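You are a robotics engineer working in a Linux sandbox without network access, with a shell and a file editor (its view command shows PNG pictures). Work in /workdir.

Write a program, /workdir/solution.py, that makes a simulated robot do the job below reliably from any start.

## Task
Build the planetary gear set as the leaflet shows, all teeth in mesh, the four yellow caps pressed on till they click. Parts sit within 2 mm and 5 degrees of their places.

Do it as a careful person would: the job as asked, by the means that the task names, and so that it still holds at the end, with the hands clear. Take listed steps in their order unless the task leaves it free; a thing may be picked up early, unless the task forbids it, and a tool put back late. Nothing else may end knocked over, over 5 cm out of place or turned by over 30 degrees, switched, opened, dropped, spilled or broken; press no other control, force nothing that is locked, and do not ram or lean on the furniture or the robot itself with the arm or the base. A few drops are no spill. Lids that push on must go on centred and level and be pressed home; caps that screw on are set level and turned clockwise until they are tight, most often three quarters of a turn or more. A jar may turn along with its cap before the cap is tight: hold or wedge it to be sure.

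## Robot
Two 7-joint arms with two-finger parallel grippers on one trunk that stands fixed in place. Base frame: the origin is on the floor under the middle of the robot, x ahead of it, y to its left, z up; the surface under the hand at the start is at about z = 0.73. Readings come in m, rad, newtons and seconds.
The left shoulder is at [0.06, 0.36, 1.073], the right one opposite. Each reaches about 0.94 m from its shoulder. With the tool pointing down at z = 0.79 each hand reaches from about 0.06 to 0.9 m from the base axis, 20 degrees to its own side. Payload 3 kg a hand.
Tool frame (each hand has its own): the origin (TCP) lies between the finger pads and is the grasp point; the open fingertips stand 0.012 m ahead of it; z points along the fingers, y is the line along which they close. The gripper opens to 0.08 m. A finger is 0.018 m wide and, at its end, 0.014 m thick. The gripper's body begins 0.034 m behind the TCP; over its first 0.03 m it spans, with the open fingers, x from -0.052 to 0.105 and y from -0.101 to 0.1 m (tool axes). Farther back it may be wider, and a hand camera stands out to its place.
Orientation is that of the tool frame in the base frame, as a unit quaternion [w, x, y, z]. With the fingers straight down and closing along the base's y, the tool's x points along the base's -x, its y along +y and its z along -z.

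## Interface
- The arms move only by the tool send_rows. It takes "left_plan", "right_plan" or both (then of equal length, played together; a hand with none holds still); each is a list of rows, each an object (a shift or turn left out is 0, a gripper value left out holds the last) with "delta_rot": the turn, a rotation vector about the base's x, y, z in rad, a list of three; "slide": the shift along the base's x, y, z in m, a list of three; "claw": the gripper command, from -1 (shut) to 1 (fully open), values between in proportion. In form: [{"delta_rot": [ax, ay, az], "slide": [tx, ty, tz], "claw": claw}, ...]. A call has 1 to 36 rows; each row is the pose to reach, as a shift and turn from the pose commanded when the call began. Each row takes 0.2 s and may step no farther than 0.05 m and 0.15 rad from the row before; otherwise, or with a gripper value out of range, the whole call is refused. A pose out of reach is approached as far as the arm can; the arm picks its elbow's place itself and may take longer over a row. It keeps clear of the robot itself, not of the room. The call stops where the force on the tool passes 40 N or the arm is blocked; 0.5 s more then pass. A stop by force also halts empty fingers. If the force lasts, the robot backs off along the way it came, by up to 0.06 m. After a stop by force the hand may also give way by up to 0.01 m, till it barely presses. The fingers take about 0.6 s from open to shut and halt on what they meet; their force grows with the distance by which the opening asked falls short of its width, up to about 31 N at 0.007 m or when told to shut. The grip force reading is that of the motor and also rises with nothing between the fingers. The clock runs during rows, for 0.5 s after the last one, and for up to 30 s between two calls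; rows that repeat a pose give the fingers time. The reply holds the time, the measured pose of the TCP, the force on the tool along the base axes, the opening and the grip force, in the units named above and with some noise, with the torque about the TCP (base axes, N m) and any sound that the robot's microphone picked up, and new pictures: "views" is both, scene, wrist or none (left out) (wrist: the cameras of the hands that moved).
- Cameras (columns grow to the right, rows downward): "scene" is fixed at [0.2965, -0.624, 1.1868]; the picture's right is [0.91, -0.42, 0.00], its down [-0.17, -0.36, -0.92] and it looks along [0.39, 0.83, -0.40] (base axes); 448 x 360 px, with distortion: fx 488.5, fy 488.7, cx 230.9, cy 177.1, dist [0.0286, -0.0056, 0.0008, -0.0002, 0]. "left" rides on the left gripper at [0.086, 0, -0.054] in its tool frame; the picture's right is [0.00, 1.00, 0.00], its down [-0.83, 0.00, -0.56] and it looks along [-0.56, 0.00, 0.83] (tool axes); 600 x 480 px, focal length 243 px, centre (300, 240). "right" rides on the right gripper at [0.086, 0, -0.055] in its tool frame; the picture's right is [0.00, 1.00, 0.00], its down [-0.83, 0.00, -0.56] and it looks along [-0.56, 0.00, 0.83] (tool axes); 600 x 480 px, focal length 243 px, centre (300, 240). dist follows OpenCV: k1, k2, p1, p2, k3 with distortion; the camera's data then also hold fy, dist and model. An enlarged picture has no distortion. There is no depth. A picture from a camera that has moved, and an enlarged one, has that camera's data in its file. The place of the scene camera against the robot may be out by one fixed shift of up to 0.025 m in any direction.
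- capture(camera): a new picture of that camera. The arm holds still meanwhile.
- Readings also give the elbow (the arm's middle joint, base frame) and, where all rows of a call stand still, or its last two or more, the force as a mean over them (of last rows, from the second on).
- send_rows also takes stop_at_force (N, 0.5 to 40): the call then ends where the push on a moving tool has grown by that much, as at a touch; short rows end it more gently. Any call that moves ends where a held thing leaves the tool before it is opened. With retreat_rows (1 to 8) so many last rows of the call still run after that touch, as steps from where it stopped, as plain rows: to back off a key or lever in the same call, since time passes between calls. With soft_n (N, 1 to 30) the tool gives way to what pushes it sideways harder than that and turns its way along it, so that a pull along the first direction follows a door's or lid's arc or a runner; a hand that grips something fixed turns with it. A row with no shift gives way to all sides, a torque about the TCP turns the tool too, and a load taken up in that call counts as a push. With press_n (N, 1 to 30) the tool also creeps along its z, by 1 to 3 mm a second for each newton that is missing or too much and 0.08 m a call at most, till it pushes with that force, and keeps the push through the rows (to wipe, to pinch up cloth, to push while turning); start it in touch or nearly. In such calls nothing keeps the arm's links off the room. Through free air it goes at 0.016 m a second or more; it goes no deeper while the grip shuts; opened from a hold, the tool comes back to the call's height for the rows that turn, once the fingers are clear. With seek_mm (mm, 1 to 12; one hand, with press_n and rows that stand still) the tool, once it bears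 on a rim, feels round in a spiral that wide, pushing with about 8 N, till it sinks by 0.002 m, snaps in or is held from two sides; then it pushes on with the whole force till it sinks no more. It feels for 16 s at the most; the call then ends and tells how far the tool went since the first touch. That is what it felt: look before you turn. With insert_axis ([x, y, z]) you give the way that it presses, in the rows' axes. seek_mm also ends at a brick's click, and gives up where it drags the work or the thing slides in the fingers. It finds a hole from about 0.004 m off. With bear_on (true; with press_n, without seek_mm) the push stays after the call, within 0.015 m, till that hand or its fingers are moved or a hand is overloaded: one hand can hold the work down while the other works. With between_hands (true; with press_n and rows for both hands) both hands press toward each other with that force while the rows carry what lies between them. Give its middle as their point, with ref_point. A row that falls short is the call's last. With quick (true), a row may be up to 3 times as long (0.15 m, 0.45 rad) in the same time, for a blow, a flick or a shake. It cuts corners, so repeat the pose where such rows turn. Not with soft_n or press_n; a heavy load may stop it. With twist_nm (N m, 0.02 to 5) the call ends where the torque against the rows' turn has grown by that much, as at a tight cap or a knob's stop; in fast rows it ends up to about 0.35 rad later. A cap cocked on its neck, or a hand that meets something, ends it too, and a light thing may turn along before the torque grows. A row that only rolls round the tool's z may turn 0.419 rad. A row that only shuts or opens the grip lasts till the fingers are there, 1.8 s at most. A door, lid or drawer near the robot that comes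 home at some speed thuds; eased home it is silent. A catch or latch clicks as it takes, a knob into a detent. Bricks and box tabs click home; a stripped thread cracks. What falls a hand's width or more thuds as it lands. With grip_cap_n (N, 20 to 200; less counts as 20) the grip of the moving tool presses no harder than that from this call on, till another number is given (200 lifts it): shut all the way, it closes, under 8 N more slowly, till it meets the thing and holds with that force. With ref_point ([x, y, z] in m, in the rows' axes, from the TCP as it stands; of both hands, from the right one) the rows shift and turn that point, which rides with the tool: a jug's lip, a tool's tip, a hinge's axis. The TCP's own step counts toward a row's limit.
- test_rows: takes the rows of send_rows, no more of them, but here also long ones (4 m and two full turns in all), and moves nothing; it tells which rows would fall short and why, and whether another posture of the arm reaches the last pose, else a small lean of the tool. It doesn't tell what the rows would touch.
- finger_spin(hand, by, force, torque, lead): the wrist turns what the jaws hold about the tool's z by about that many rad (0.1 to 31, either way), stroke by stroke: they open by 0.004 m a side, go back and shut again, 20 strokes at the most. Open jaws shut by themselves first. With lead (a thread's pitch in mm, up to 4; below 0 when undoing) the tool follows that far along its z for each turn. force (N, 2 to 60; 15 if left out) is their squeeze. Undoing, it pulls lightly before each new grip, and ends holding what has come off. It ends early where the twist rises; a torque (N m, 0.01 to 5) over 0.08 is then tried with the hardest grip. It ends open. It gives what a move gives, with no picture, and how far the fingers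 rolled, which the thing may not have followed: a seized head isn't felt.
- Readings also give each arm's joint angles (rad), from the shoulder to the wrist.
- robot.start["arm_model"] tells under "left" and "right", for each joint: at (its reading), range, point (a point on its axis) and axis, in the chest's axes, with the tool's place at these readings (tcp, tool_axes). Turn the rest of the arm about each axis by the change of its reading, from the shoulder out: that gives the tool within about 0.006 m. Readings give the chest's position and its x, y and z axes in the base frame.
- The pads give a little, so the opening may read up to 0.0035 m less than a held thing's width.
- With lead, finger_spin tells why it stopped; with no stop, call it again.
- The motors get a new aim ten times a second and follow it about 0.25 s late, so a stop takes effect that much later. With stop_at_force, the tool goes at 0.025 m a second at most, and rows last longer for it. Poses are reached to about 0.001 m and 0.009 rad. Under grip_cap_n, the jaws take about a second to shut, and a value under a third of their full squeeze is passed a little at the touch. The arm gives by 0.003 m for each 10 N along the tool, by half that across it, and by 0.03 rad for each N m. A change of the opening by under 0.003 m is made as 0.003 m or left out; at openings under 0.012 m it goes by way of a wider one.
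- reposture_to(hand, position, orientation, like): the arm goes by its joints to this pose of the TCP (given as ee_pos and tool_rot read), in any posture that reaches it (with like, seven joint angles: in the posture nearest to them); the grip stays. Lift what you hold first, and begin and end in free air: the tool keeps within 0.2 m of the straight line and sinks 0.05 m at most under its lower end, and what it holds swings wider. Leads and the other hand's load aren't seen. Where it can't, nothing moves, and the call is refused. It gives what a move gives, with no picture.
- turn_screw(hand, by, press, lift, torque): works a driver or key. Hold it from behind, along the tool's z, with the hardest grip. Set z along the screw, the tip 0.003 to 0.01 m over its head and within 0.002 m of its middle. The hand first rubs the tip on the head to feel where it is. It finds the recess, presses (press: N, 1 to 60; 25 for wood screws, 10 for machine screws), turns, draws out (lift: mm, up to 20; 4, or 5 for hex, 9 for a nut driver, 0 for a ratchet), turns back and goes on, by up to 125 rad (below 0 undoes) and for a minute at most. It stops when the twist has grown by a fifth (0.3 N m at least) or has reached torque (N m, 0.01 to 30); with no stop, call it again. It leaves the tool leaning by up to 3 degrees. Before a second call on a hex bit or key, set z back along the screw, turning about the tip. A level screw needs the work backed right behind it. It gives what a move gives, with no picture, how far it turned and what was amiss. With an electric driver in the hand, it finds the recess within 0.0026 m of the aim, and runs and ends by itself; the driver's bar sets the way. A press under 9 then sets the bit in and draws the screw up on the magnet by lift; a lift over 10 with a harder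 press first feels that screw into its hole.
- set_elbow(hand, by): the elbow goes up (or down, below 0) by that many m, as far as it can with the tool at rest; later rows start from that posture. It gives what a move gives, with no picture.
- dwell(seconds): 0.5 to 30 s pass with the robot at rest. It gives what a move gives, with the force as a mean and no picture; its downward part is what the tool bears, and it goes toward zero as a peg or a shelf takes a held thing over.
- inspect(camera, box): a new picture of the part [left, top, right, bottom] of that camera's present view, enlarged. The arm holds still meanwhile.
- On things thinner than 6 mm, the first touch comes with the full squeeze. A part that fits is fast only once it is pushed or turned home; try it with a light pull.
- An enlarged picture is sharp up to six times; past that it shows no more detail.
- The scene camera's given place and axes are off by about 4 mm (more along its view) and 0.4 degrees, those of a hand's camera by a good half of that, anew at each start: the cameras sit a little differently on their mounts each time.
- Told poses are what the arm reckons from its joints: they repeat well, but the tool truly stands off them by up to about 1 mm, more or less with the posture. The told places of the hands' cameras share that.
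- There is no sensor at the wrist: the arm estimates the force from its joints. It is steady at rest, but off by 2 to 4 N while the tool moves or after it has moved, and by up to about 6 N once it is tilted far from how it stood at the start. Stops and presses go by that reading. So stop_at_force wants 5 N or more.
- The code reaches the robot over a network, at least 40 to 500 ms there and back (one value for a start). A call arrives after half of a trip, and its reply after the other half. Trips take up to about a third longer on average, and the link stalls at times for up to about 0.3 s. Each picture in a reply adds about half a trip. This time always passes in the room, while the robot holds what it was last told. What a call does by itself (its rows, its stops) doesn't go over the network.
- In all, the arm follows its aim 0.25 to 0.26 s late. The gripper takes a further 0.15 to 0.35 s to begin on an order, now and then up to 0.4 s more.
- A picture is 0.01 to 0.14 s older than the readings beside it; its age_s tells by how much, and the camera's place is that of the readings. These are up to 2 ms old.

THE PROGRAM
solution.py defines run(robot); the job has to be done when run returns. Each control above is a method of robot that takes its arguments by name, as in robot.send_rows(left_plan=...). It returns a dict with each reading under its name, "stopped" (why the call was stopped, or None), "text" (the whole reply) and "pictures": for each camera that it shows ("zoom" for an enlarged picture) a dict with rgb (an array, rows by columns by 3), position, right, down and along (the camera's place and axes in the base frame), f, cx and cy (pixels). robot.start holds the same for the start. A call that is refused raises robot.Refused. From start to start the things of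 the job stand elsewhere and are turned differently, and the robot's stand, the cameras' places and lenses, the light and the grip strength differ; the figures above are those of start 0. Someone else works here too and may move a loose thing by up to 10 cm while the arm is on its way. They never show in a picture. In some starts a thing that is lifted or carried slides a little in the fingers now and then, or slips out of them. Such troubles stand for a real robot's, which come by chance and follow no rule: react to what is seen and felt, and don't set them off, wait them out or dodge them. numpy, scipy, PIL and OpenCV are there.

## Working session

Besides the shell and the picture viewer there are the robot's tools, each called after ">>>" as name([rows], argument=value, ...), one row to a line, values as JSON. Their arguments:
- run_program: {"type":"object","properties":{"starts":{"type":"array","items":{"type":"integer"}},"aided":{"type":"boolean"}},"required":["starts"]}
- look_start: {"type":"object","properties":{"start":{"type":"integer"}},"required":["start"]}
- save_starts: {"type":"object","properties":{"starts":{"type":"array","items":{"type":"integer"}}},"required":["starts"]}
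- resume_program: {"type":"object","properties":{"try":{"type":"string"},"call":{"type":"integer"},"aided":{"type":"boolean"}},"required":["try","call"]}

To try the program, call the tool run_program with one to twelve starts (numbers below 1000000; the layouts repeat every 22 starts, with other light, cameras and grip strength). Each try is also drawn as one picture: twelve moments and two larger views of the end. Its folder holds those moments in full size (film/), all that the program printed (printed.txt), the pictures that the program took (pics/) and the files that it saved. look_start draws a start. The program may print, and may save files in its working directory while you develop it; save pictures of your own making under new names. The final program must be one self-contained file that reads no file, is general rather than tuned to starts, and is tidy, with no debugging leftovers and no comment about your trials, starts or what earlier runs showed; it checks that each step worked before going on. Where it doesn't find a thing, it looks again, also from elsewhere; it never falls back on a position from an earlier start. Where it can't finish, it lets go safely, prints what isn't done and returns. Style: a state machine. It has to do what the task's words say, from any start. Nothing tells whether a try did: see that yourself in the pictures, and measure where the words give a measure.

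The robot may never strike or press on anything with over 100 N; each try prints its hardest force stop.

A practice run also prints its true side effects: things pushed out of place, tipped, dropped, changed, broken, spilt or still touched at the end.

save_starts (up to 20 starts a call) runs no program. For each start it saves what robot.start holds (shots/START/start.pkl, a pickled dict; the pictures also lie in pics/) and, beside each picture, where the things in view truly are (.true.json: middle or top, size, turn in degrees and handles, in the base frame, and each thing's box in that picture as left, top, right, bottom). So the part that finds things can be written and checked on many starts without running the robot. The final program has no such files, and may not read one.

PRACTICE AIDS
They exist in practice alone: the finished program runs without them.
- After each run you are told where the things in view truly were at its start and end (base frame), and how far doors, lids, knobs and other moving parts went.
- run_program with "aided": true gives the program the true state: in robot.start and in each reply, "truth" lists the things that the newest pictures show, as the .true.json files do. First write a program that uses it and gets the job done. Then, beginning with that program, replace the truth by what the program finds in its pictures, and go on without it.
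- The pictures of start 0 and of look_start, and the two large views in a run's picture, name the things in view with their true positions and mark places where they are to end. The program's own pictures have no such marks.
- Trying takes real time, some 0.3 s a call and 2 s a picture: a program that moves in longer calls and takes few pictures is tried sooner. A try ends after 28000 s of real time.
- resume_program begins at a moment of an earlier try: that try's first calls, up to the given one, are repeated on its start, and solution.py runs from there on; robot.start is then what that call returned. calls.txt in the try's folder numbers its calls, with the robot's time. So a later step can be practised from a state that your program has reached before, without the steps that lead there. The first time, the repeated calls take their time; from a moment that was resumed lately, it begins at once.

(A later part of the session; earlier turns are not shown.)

View /tmp/a.png

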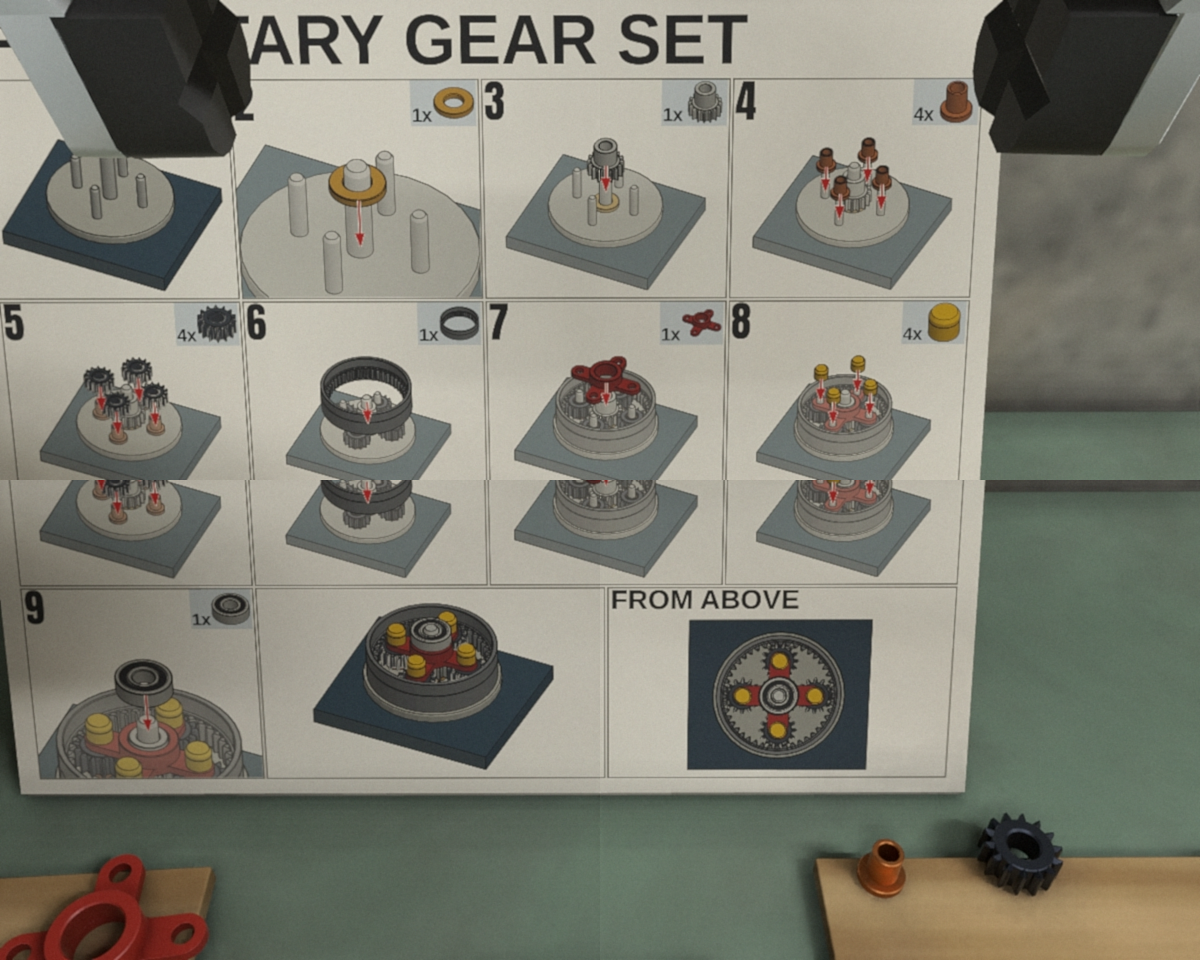

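```bash
cd /workdir; mkdir -p dev; cat > dev/base.py <<'E'
import numpy as np, pickle
from scipy.spatial.transform import Rotation as Rot
def quat(q): return Rot.from_quat([q[1],q[2],q[3],q[0]])
DOWN=Rot.from_matrix(np.diag([-1.,1,-1]))
def Rz(a): return Rot.from_rotvec([0,0,np.radians(a)])
def Ry(a): return Rot.from_rotvec([0,np.radians(a),0])
class B:
    def __init__(s,robot):
        s.r=robot; s.st=robot.start; s.log=[]; s.cam={}
        for h in ('left','right'):
            p=robot.start['pictures'].get(h)
            if p is None: p=robot.capture(camera=h)['pictures'][h]
            P,R=s.pose(h)
            s.cam[h]=(R.inv().apply(p['position']-P),R.inv().as_matrix()@np.array([p['right'],p['down'],p['along']]).T,p['f'])
    def pose(s,h): return np.array(s.st[h+'_ee_pos']),quat(s.st[h+'_tool_rot'])
    def move(s,h,p,R=DOWN,claw=None,step=0.04,hold=0,**k):
        p0,R0=s.pose(h)
        d=np.array(p)-p0; w=(R*R0.inv()).as_rotvec()
        n=int(max(1,np.ceil(np.linalg.norm(d)/step),np.ceil(np.linalg.norm(w)/0.12)))
        rows=[{'slide':list(d*min(i+1,n)/n),'delta_rot':list(w*min(i+1,n)/n)} for i in range(n+hold)]
        if claw is not None:
            for r in rows: r['claw']=claw
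        s.st=s.r.send_rows(**{h+'_plan':rows},**k)
        P,Rr=s.pose(h)
        extra=[l for l in s.st['text'].split('\n') if not any(l.startswith(x) for x in ('time_s','left_','right_','chest','left joints','right joints'))]
        print(h,'t',s.st['time_s'],'err',np.round((P-p)*1e3,1),np.round((Rr*R.inv()).as_rotvec(),3),'F',s.st[h+'_ft_force'],'gap',s.st[h+'_finger_gap'],s.st[h+'_finger_force'],s.st['stopped'],extra)
        return s.st
    def zoom(s,h,X,rad,tag):
        P,R=s.pose(h); t,M,f=s.cam[h]
        c=M.T@(R.inv().apply(np.array(X)-P)-t)
        u,v=300+f*c[0]/c[2],240+f*c[1]/c[2]
        hh=max(40,f*rad*np.linalg.norm(c)/c[2]**2); hh=min(hh,240); hw=hh*1.25
        u=np.clip(u,hw,600-hw); v=np.clip(v,hh,480-hh)
        r=s.r.inspect(camera=h,box=[int(round(x)) for x in (u-hw,v-hh,u+hw,v+hh)])
        z=r['pictures']['zoom']
        s.log.append(dict(tag=tag,hand=h,pic=z,P=P,R=R.as_matrix(),X=X,truth=r.get('truth')))
        return z
    def save(s,n='log.pkl'): pickle.dump(s.log,open(n,'wb'))
E
cat dev/base.py > solution.py; cat >> solution.py <<'E'
def run(robot):
    b=B(robot)
    L=[('thrust',[0.636,0.339,0.749],.016),('bearing',[0.577,0.516,0.744],.02),('sun',[0.605,0.587,0.75],.026),('ring',[0.786,0.506,0.754],.06),('plate',[0.792,0.345,0.746],.045)]
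    Rr=[('planet',[0.627,0.059,0.746],.02),('bush',[0.672,-0.07,0.748],.016),('cap',[0.752,-0.022,0.745],.014)]
    for h,LL in (('left',L),('right',Rr)):
        for n,X,r in LL:
            X=np.array(X)
            b.move(h,X+[0,0,0.09])
            b.move(h,X+[-0.01,0,0.03 if n!='ring' else 0.05]); b.zoom(h,X,r,n)
            b.move(h,X+[0.04,0,0.06]); b.zoom(h,X,r,n)
            if X[0]<0.76: b.move(h,X+[0.086,0,0.06]); b.zoom(h,X,r,n)
            b.move(h,X+[0,0,0.12])
        b.move(h,[0.5,0.45 if h=='left' else -0.3,0.95])
    X=np.array([0.707,0.18,0.775]); h='left'
    for d,yaw in (([-0.03,0,0.08],0),([-0.04,0,0.03],0),([0.04,0,0.08],0),([0.086,0,0.10],0),([0,0.02,0.08],-70),([0,0.04,0.055],-90)):
        if d[2]==0.03: d=[-0.07,0,0.035]
        b.move(h,X+[d[0],d[1],0.1],Rz(yaw)*DOWN)
        b.move(h,X+d,Rz(yaw)*DOWN); b.zoom(h,X,0.05,'carrier')
        b.move(h,X+[d[0],d[1],0.1],Rz(yaw)*DOWN)
    b.save()
E
```

```text
(no output)
```

>>> run_program(starts=[0])

```text
start 0: the program ran to its end; ended at 83 s after 86 calls; force stops 0; side effects: none; picture: runs/003_start0/film.png
truly, at the start (base frame, m): planet carrier middle [0.707, 0.18, 0.77], turned -84.0 degrees; thrust ring middle [0.636, 0.339, 0.749], turned -87.0 degrees; sun gear middle [0.605, 0.587, 0.75], turned 36.0 degrees; ring gear middle [0.786, 0.506, 0.754], turned 96.0 degrees; carrier plate middle [0.792, 0.345, 0.746], turned 98.0 degrees; pilot bearing middle [0.577, 0.516, 0.744], turned 129.0 degrees; flanged bush middle [0.821, 0.04, 0.748], turned 78.0 degrees; planet gear middle [0.627, 0.059, 0.746], turned -87.0 degrees; flanged bush middle [0.672, -0.07, 0.748], turned 6.0 degrees; planet gear middle [0.827, -0.017, 0.746], turned 111.0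 degrees; flanged bush middle [0.576, -0.116, 0.739], turned -18.0 degrees; planet gear middle [0.811, -0.12, 0.746], turned -20.0 degrees; flanged bush middle [0.74, -0.219, 0.739], turned 175.0 degrees; planet gear middle [0.76, 0.07, 0.744], turned -171.0 degrees; retaining cap middle [0.752, -0.022, 0.745], turned 95.0 degrees; retaining cap middle [0.763, -0.149, 0.745], turned -30.0 degrees
truly, at the end (base frame, m): planet carrier middle [0.707, 0.18, 0.77], turned -84.0 degrees; thrust ring middle [0.636, 0.339, 0.749], turned -87.0 degrees; sun gear middle [0.605, 0.587, 0.75], turned 36.0 degrees; ring gear middle [0.786, 0.506, 0.754], turned 96.0 degrees; carrier plate middle [0.792, 0.345, 0.746], turned 98.0 degrees; pilot bearing middle [0.577, 0.516, 0.744], turned 129.0 degrees; flanged bush middle [0.821, 0.04, 0.748], turned 78.0 degrees; planet gear middle [0.627, 0.059, 0.746], turned -87.0 degrees; flanged bush middle [0.672, -0.07, 0.748], turned 6.0 degrees; planet gear middle [0.827, -0.017, 0.746], turned 111.0 degrees; flanged bush middle [0.576, -0.116, 0.739], turned -18.0 degrees; planet gear middle [0.811, -0.12, 0.746], turned -20.0 degrees; flanged bush middle [0.74, -0.219, 0.739], turned 175.0 degrees; planet gear middle [0.76, 0.07, 0.744], turned -171.0 degrees; retaining cap middle [0.752, -0.022, 0.745], turned 95.0 degrees; retaining cap middle [0.763, -0.149, 0.745], turned -30.0 degrees
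1.3, 2.8] gap 0.0801 0.1 None []
right t 50.4 err [-0.1  0.4  0.3] [-0.004  0.002  0.   ] F [-1.4, -0.9, 1.6] gap 0.0801 0.0 None []
right t 51.4 err [-0.3 -0.7  0.6] [ 0.006  0.    -0.002] F [1.4, -2.7, 1.8] gap 0.0801 0.0 None []
right t 53.5 err [-1.7 -0.5 -0.3] [0.002 0.    0.   ] F [1.2, -3.5, 1.9] gap 0.0801 0.1 None []
right t 54.6 err [-47.6  -0.3   0. ] [0.002 0.    0.   ] F [1.0, -3.5, 2.1] gap 0.0801 0.1 None ['right hand out of reach, approached as far as the arm can: row 1 (row 1: the arm is stretched; short by 0.025 m and 0.0 rad)']
right t 56.9 err [ 0.5 -0.1 -1.4] [-0.004 -0.006  0.002] F [1.7, -1.7, 3.6] gap 0.0801 0.0 None []
right t 59.8 err [0.  0.1 0.3] [-0.002  0.     0.004] F [1.5, -1.3, 0.2] gap 0.0801 0.0 None []
left t 62.9 err [-0.5  0.2 -0.7] [0.006 0.006 0.   ] F [-0.1, 0.3, -0.9] gap 0.0801 0.2 None []
left t 63.8 err [-0.1  0.4  0.5] [-0.006  0.     0.   ] F [0.0, 0.8, 0.3] gap 0.0801 0.0 None []
left t 64.9 err [-0.6  0.2 -0.4] [ 0.002 -0.004  0.   ] F [0.4, -0.4, -0.6] gap 0.0801 0.0 None []
left t 65.9 err [ 0.1 -0.1  0.5] [ 0.    -0.004  0.   ] F [0.9, 0.3, -0.1] gap 0.0801 0.0 None []
left t 67.0 err [ 0.5  0.1 -0.3] [-0.004  0.008  0.   ] F [-0.1, -0.1, 0.3] gap 0.0801 0.0 None []
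left t 68.4 err [-0.1 -0.2  0.5] [ 0.002 -0.004  0.   ] F [0.3, 0.3, -0.3] gap 0.0801 0.0 None []
left t 69.6 err [0.3 0.3 0.3] [0.002 0.002 0.   ] F [0.7, -0.3, -0.4] gap 0.0801 0.0 None []
left t 70.5 err [-0.5 -0.7  0.1] [ 0.002 -0.002  0.   ] F [0.7, 0.3, 1.4] gap 0.0801 0.1 None []
left t 71.7 err [ 0.2  0.8 -0.1] [ 0.002 -0.002  0.   ] F [0.5, 0.4, 0.5] gap 0.0801 0.1 None []
left t 72.8 err [ 0.1 -0.6 -0.7] [-0.008  0.004  0.   ] F [0.7, 0.1, 0.5] gap 0.0801 0.1 None []
left t 73.6 err [0.2 0.1 0.6] [ 0.002 -0.002  0.   ] F [0.8, -0.9, -0.5] gap 0.0801 0.0 None []
left t 74.7 err [ 0.   0.4 -1.2] [ 0.002 -0.002  0.   ] F [0.7, -0.5, -0.2] gap 0.0801 0.1 None []
left t 77.6 err [-0.4  0.1  0.4] [ 0.002 -0.001 -0.001] F [0.4, 0.6, -0.6] gap 0.0801 0.0 None []
left t 78.6 err [ 0.2 -0.2  0.5] [0.003 0.    0.004] F [0.5, 0.9, -0.5] gap 0.0801 0.1 None []
left t 79.8 err [-0.1  0.   0. ] [ 0.001  0.002 -0.005] F [1.0, 0.8, -0.4] gap 0.0801 0.1 None []
left t 81.1 err [ 0.2  0.4 -0.7] [-0.001  0.004 -0.   ] F [1.0, -0.7, -1.0] gap 0.0801 0.0 None []
left t 82.1 err [ 0.3 -1.   0.9] [-0.     0.003  0.003] F [0.9, 1.5, -0.5] gap 0.0801 0.1 None []
left t 83.4 err [-1.3  0.4 -0.8] [-0.006 -0.003  0.003] F [0.8, 0.5, -0.6] gap 0.0801 0.1 None []
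```

```bash
cd /workdir; ls runs/003_start0; cat > dev/mont.py <<'E'
import pickle,sys,numpy as np,cv2
def mont(ims,cols,out='/tmp/a.png',scale=1.0,rot=False):
    ims=[cv2.resize(np.ascontiguousarray(i[::-1,::-1] if rot else i),None,fx=scale,fy=scale,interpolation=cv2.INTER_AREA) for i in ims]
    h=max(i.shape[0] for i in ims); w=max(i.shape[1] for i in ims)
    rows=-(-len(ims)//cols); W=np.zeros((rows*h,cols*w,3),np.uint8)
    for k,i in enumerate(ims): W[(k//cols)*h:(k//cols)*h+i.shape[0],(k%cols)*w:(k%cols)*w+i.shape[1]]=i
    cv2.imwrite(out,W[...,::-1])
E
python3 -c "
import sys; sys.path.insert(0,'dev')
from mont import *
L=pickle.load(open('runs/003_start0/log.pkl','rb'))
print([(i,l['tag'],round(l['pic']['f'])) for i,l in enumerate(L)])
mont([l['pic']['rgb'] for l in L[:9]],3,rot=True,scale=0.85)
mont([l['pic']['rgb'] for l in L[9:13]+L[13:14]+L[15:17]+L[19:20]+L[21:22]],3,'/tmp/b.png',rot=True,scale=0.85)
mont([l['pic']['rgb'] for l in L[22:]],3,'/tmp/c.png',rot=True,scale=0.85)
"
```

```text
calls.txt
film
film.png
log.pkl
pics
printed.txt
solution.py
[(0, 'thrust', 1460), (1, 'thrust', 1460), (2, 'thrust', 1187), (3, 'bearing', 1446), (4, 'bearing', 1407), (5, 'bearing', 924), (6, 'sun', 1113), (7, 'sun', 1082), (8, 'sun', 730), (9, 'ring', 555), (10, 'ring', 465), (11, 'plate', 645), (12, 'plate', 628), (13, 'planet', 1446), (14, 'planet', 1418), (15, 'planet', 942), (16, 'bush', 1460), (17, 'bush', 1460), (18, 'bush', 1168), (19, 'cap', 1460), (20, 'cap', 1460), (21, 'cap', 1460), (22, 'carrier', 840), (23, 'carrier', 692), (24, 'carrier', 635), (25, 'carrier', 506), (26, 'carrier', 811), (27, 'carrier', 749)]
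```

View /tmp/a.png

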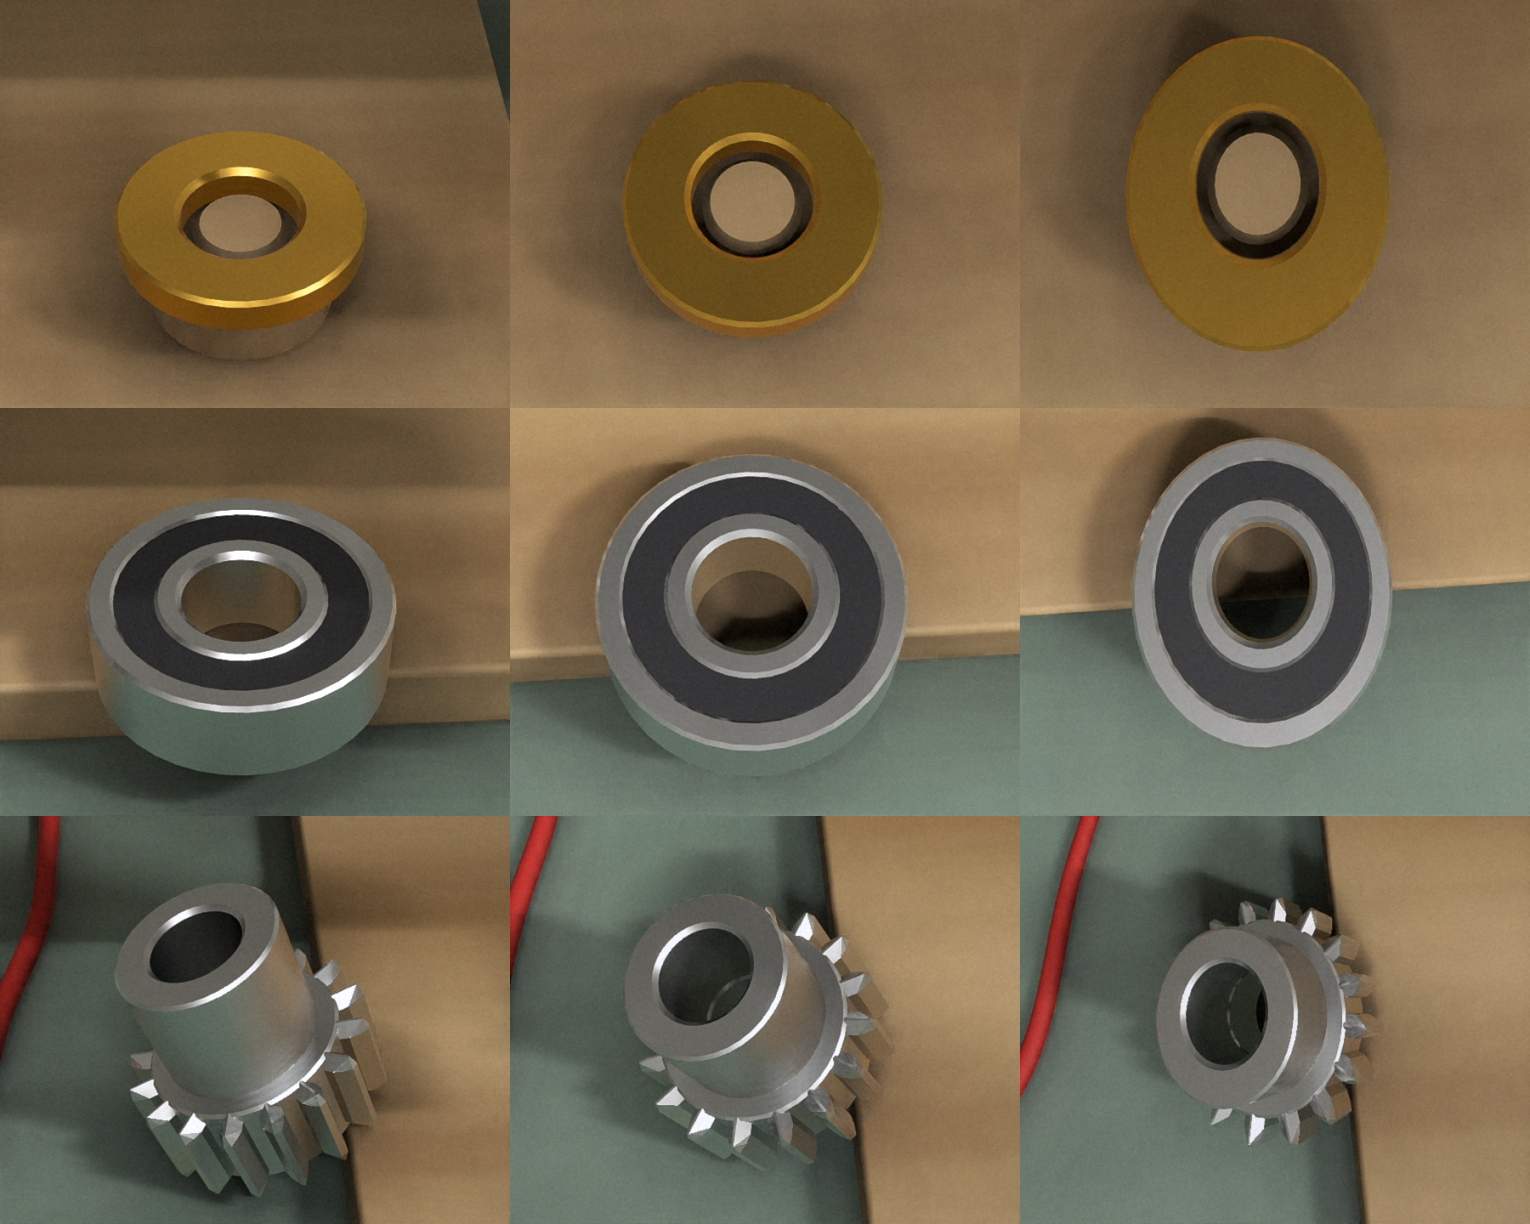

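View /tmp/b.png

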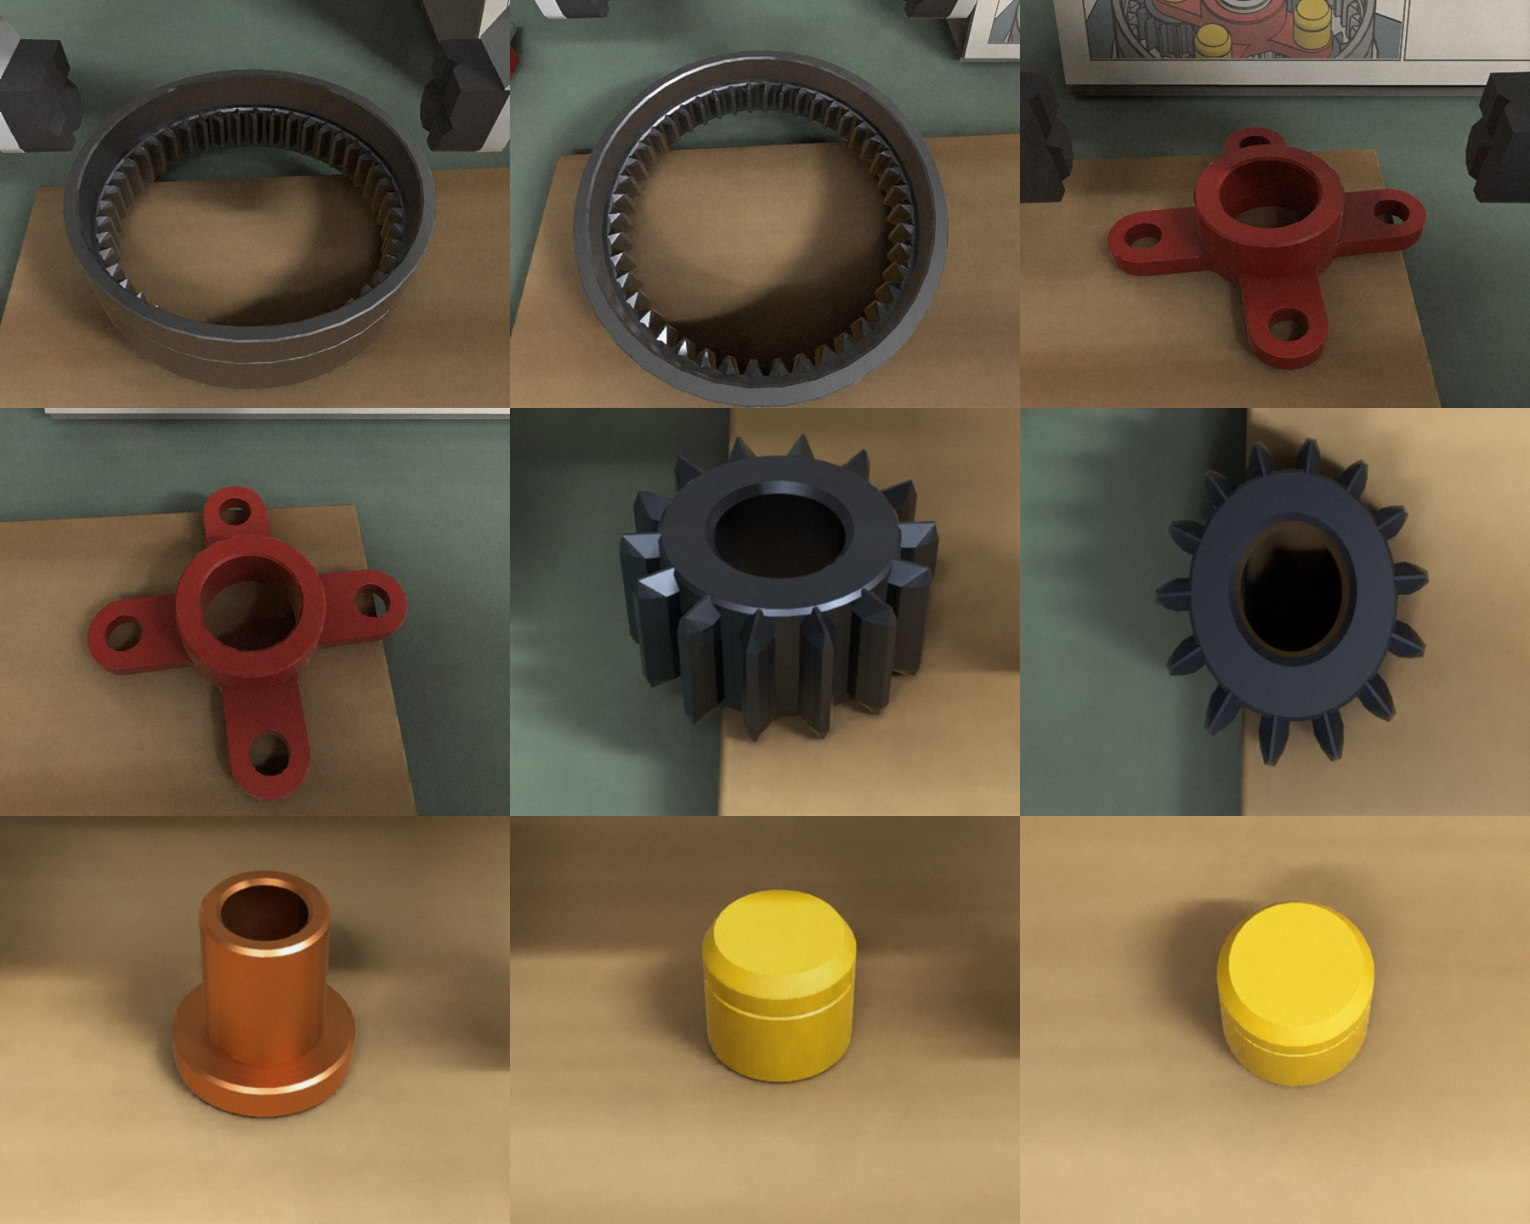

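View /tmp/c.png

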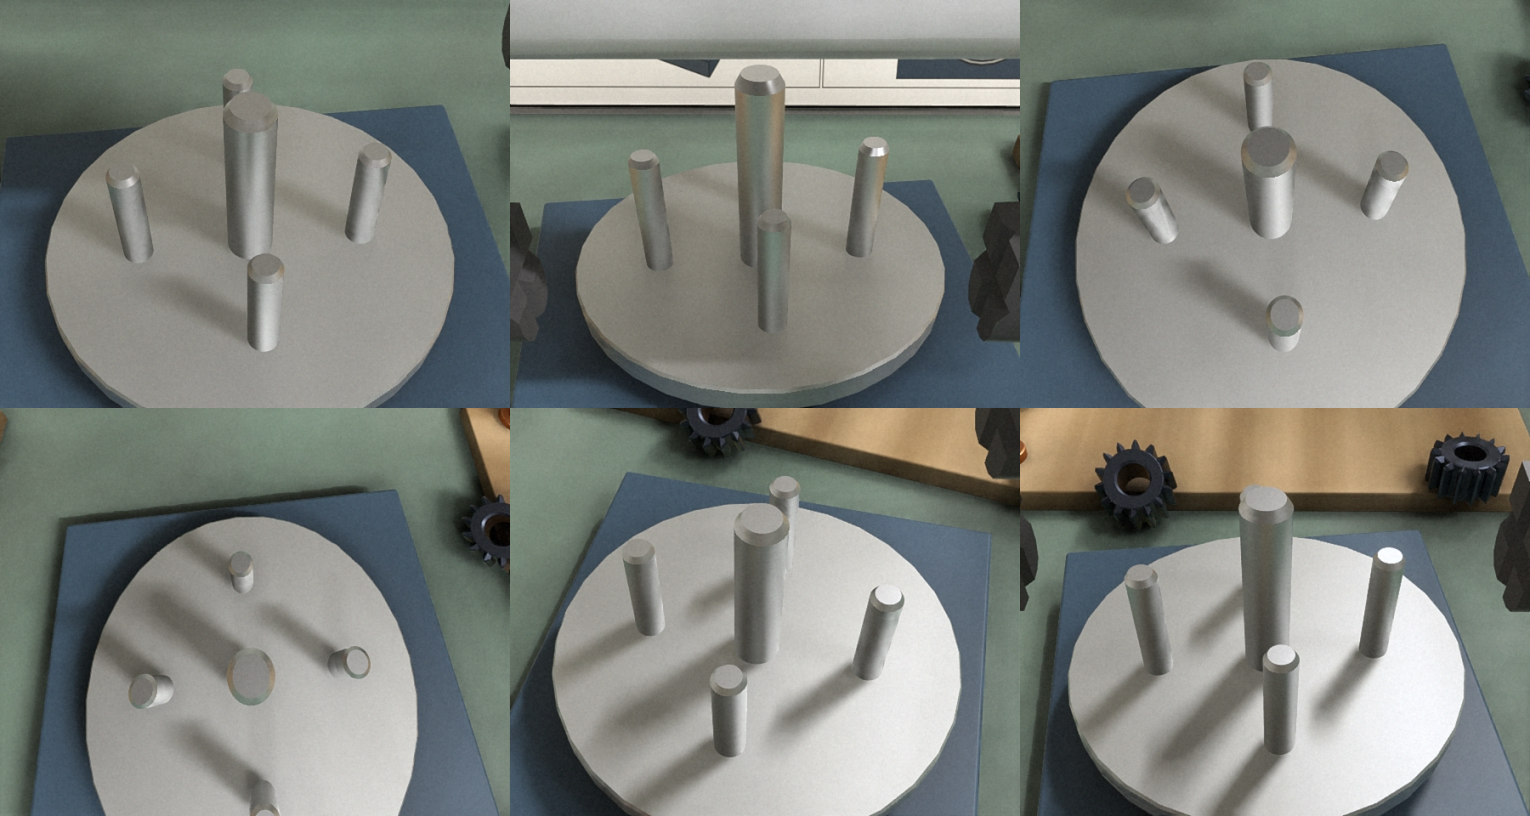

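```bash
cd /workdir; python3 - <<'E'
import pickle,numpy as np
from scipy.spatial.transform import Rotation as Rot
np.set_printoptions(precision=2,suppress=True,linewidth=200)
for s in range(8):
    st=pickle.load(open(f'shots/{s}/start.pkl','rb'))
    o=[]
    for h in ('left','right'):
        p=st['pictures'][h]; am=st['arm_model'][h]
        A=np.array(am['tool_axes']).T; q=st[h+'_tool_rot']; R=Rot.from_quat([q[1],q[2],q[3],q[0]]).as_matrix()
        M=np.array([p['right'],p['down'],p['along']]).T
        t=A.T@(p['position']-np.array(st[h+'_ee_pos']))
        o.append((t*1e3,(A.T@M)[:,2]*100,p['f']))
    print(s,o)
E
python3 - <<'E'
from PIL import Image
W=Image.new('RGB',(600*3,480*2))
for k,(s,h) in enumerate([(1,'right'),(5,'right'),(7,'left'),(10,'right'),(13,'left'),(18,'right')]):
    W.paste(Image.open(f'/workdir/shots/{s}/pics/000_{h}.png').rotate(180),((k%3)*600,(k//3)*480))
W.save('/tmp/a.png')
E
```

```text
0 [(array([ 85.86,   0.45, -54.67]), array([-56.19,   0.05,  82.72]), 243.4), (array([ 84.66,  -0.75, -56.56]), array([-56.21,   0.05,  82.72]), 243.4)]
1 [(array([ 85.39,   0.1 , -54.61]), array([-56.37,   0.02,  82.61]), 243.4), (array([ 86.32,  -0.91, -55.77]), array([-56.35,   0.01,  82.62]), 243.4)]
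2 [(array([ 86.07,  -0.07, -54.54]), array([-56.19,   0.09,  82.73]), 243.4), (array([ 85.37,   0.75, -56.04]), array([-56.21,   0.04,  82.71]), 243.4)]
3 [(array([ 85.77,  -0.23, -54.7 ]), array([-56.14,  -0.26,  82.76]), 243.4), (array([ 85.03,   0.9 , -56.26]), array([-56.13,  -0.24,  82.76]), 243.4)]
4 [(array([ 85.51,  -0.15, -54.88]), array([-56.37,  -0.01,  82.61]), 243.4), (array([ 86.49,  -0.1 , -55.91]), array([-56.34,  -0.02,  82.63]), 243.4)]
5 [(array([ 85.31,   0.33, -54.49]), array([-56.21,   0.04,  82.7 ]), 243.4), (array([ 86.4 ,  -0.33, -55.74]), array([-56.22,   0.05,  82.69]), 243.4)]
6 [(array([ 85.52,  -0.5 , -54.47]), array([-56.19,  -0.07,  82.72]), 243.4), (array([ 86.78,   0.43, -56.13]), array([-56.17,  -0.05,  82.75]), 243.4)]
7 [(array([ 85.98,   0.09, -54.47]), array([-56.15,  -0.13,  82.75]), 243.4), (array([ 84.83,   0.85, -56.05]), array([-56.17,  -0.15,  82.74]), 243.4)]
```

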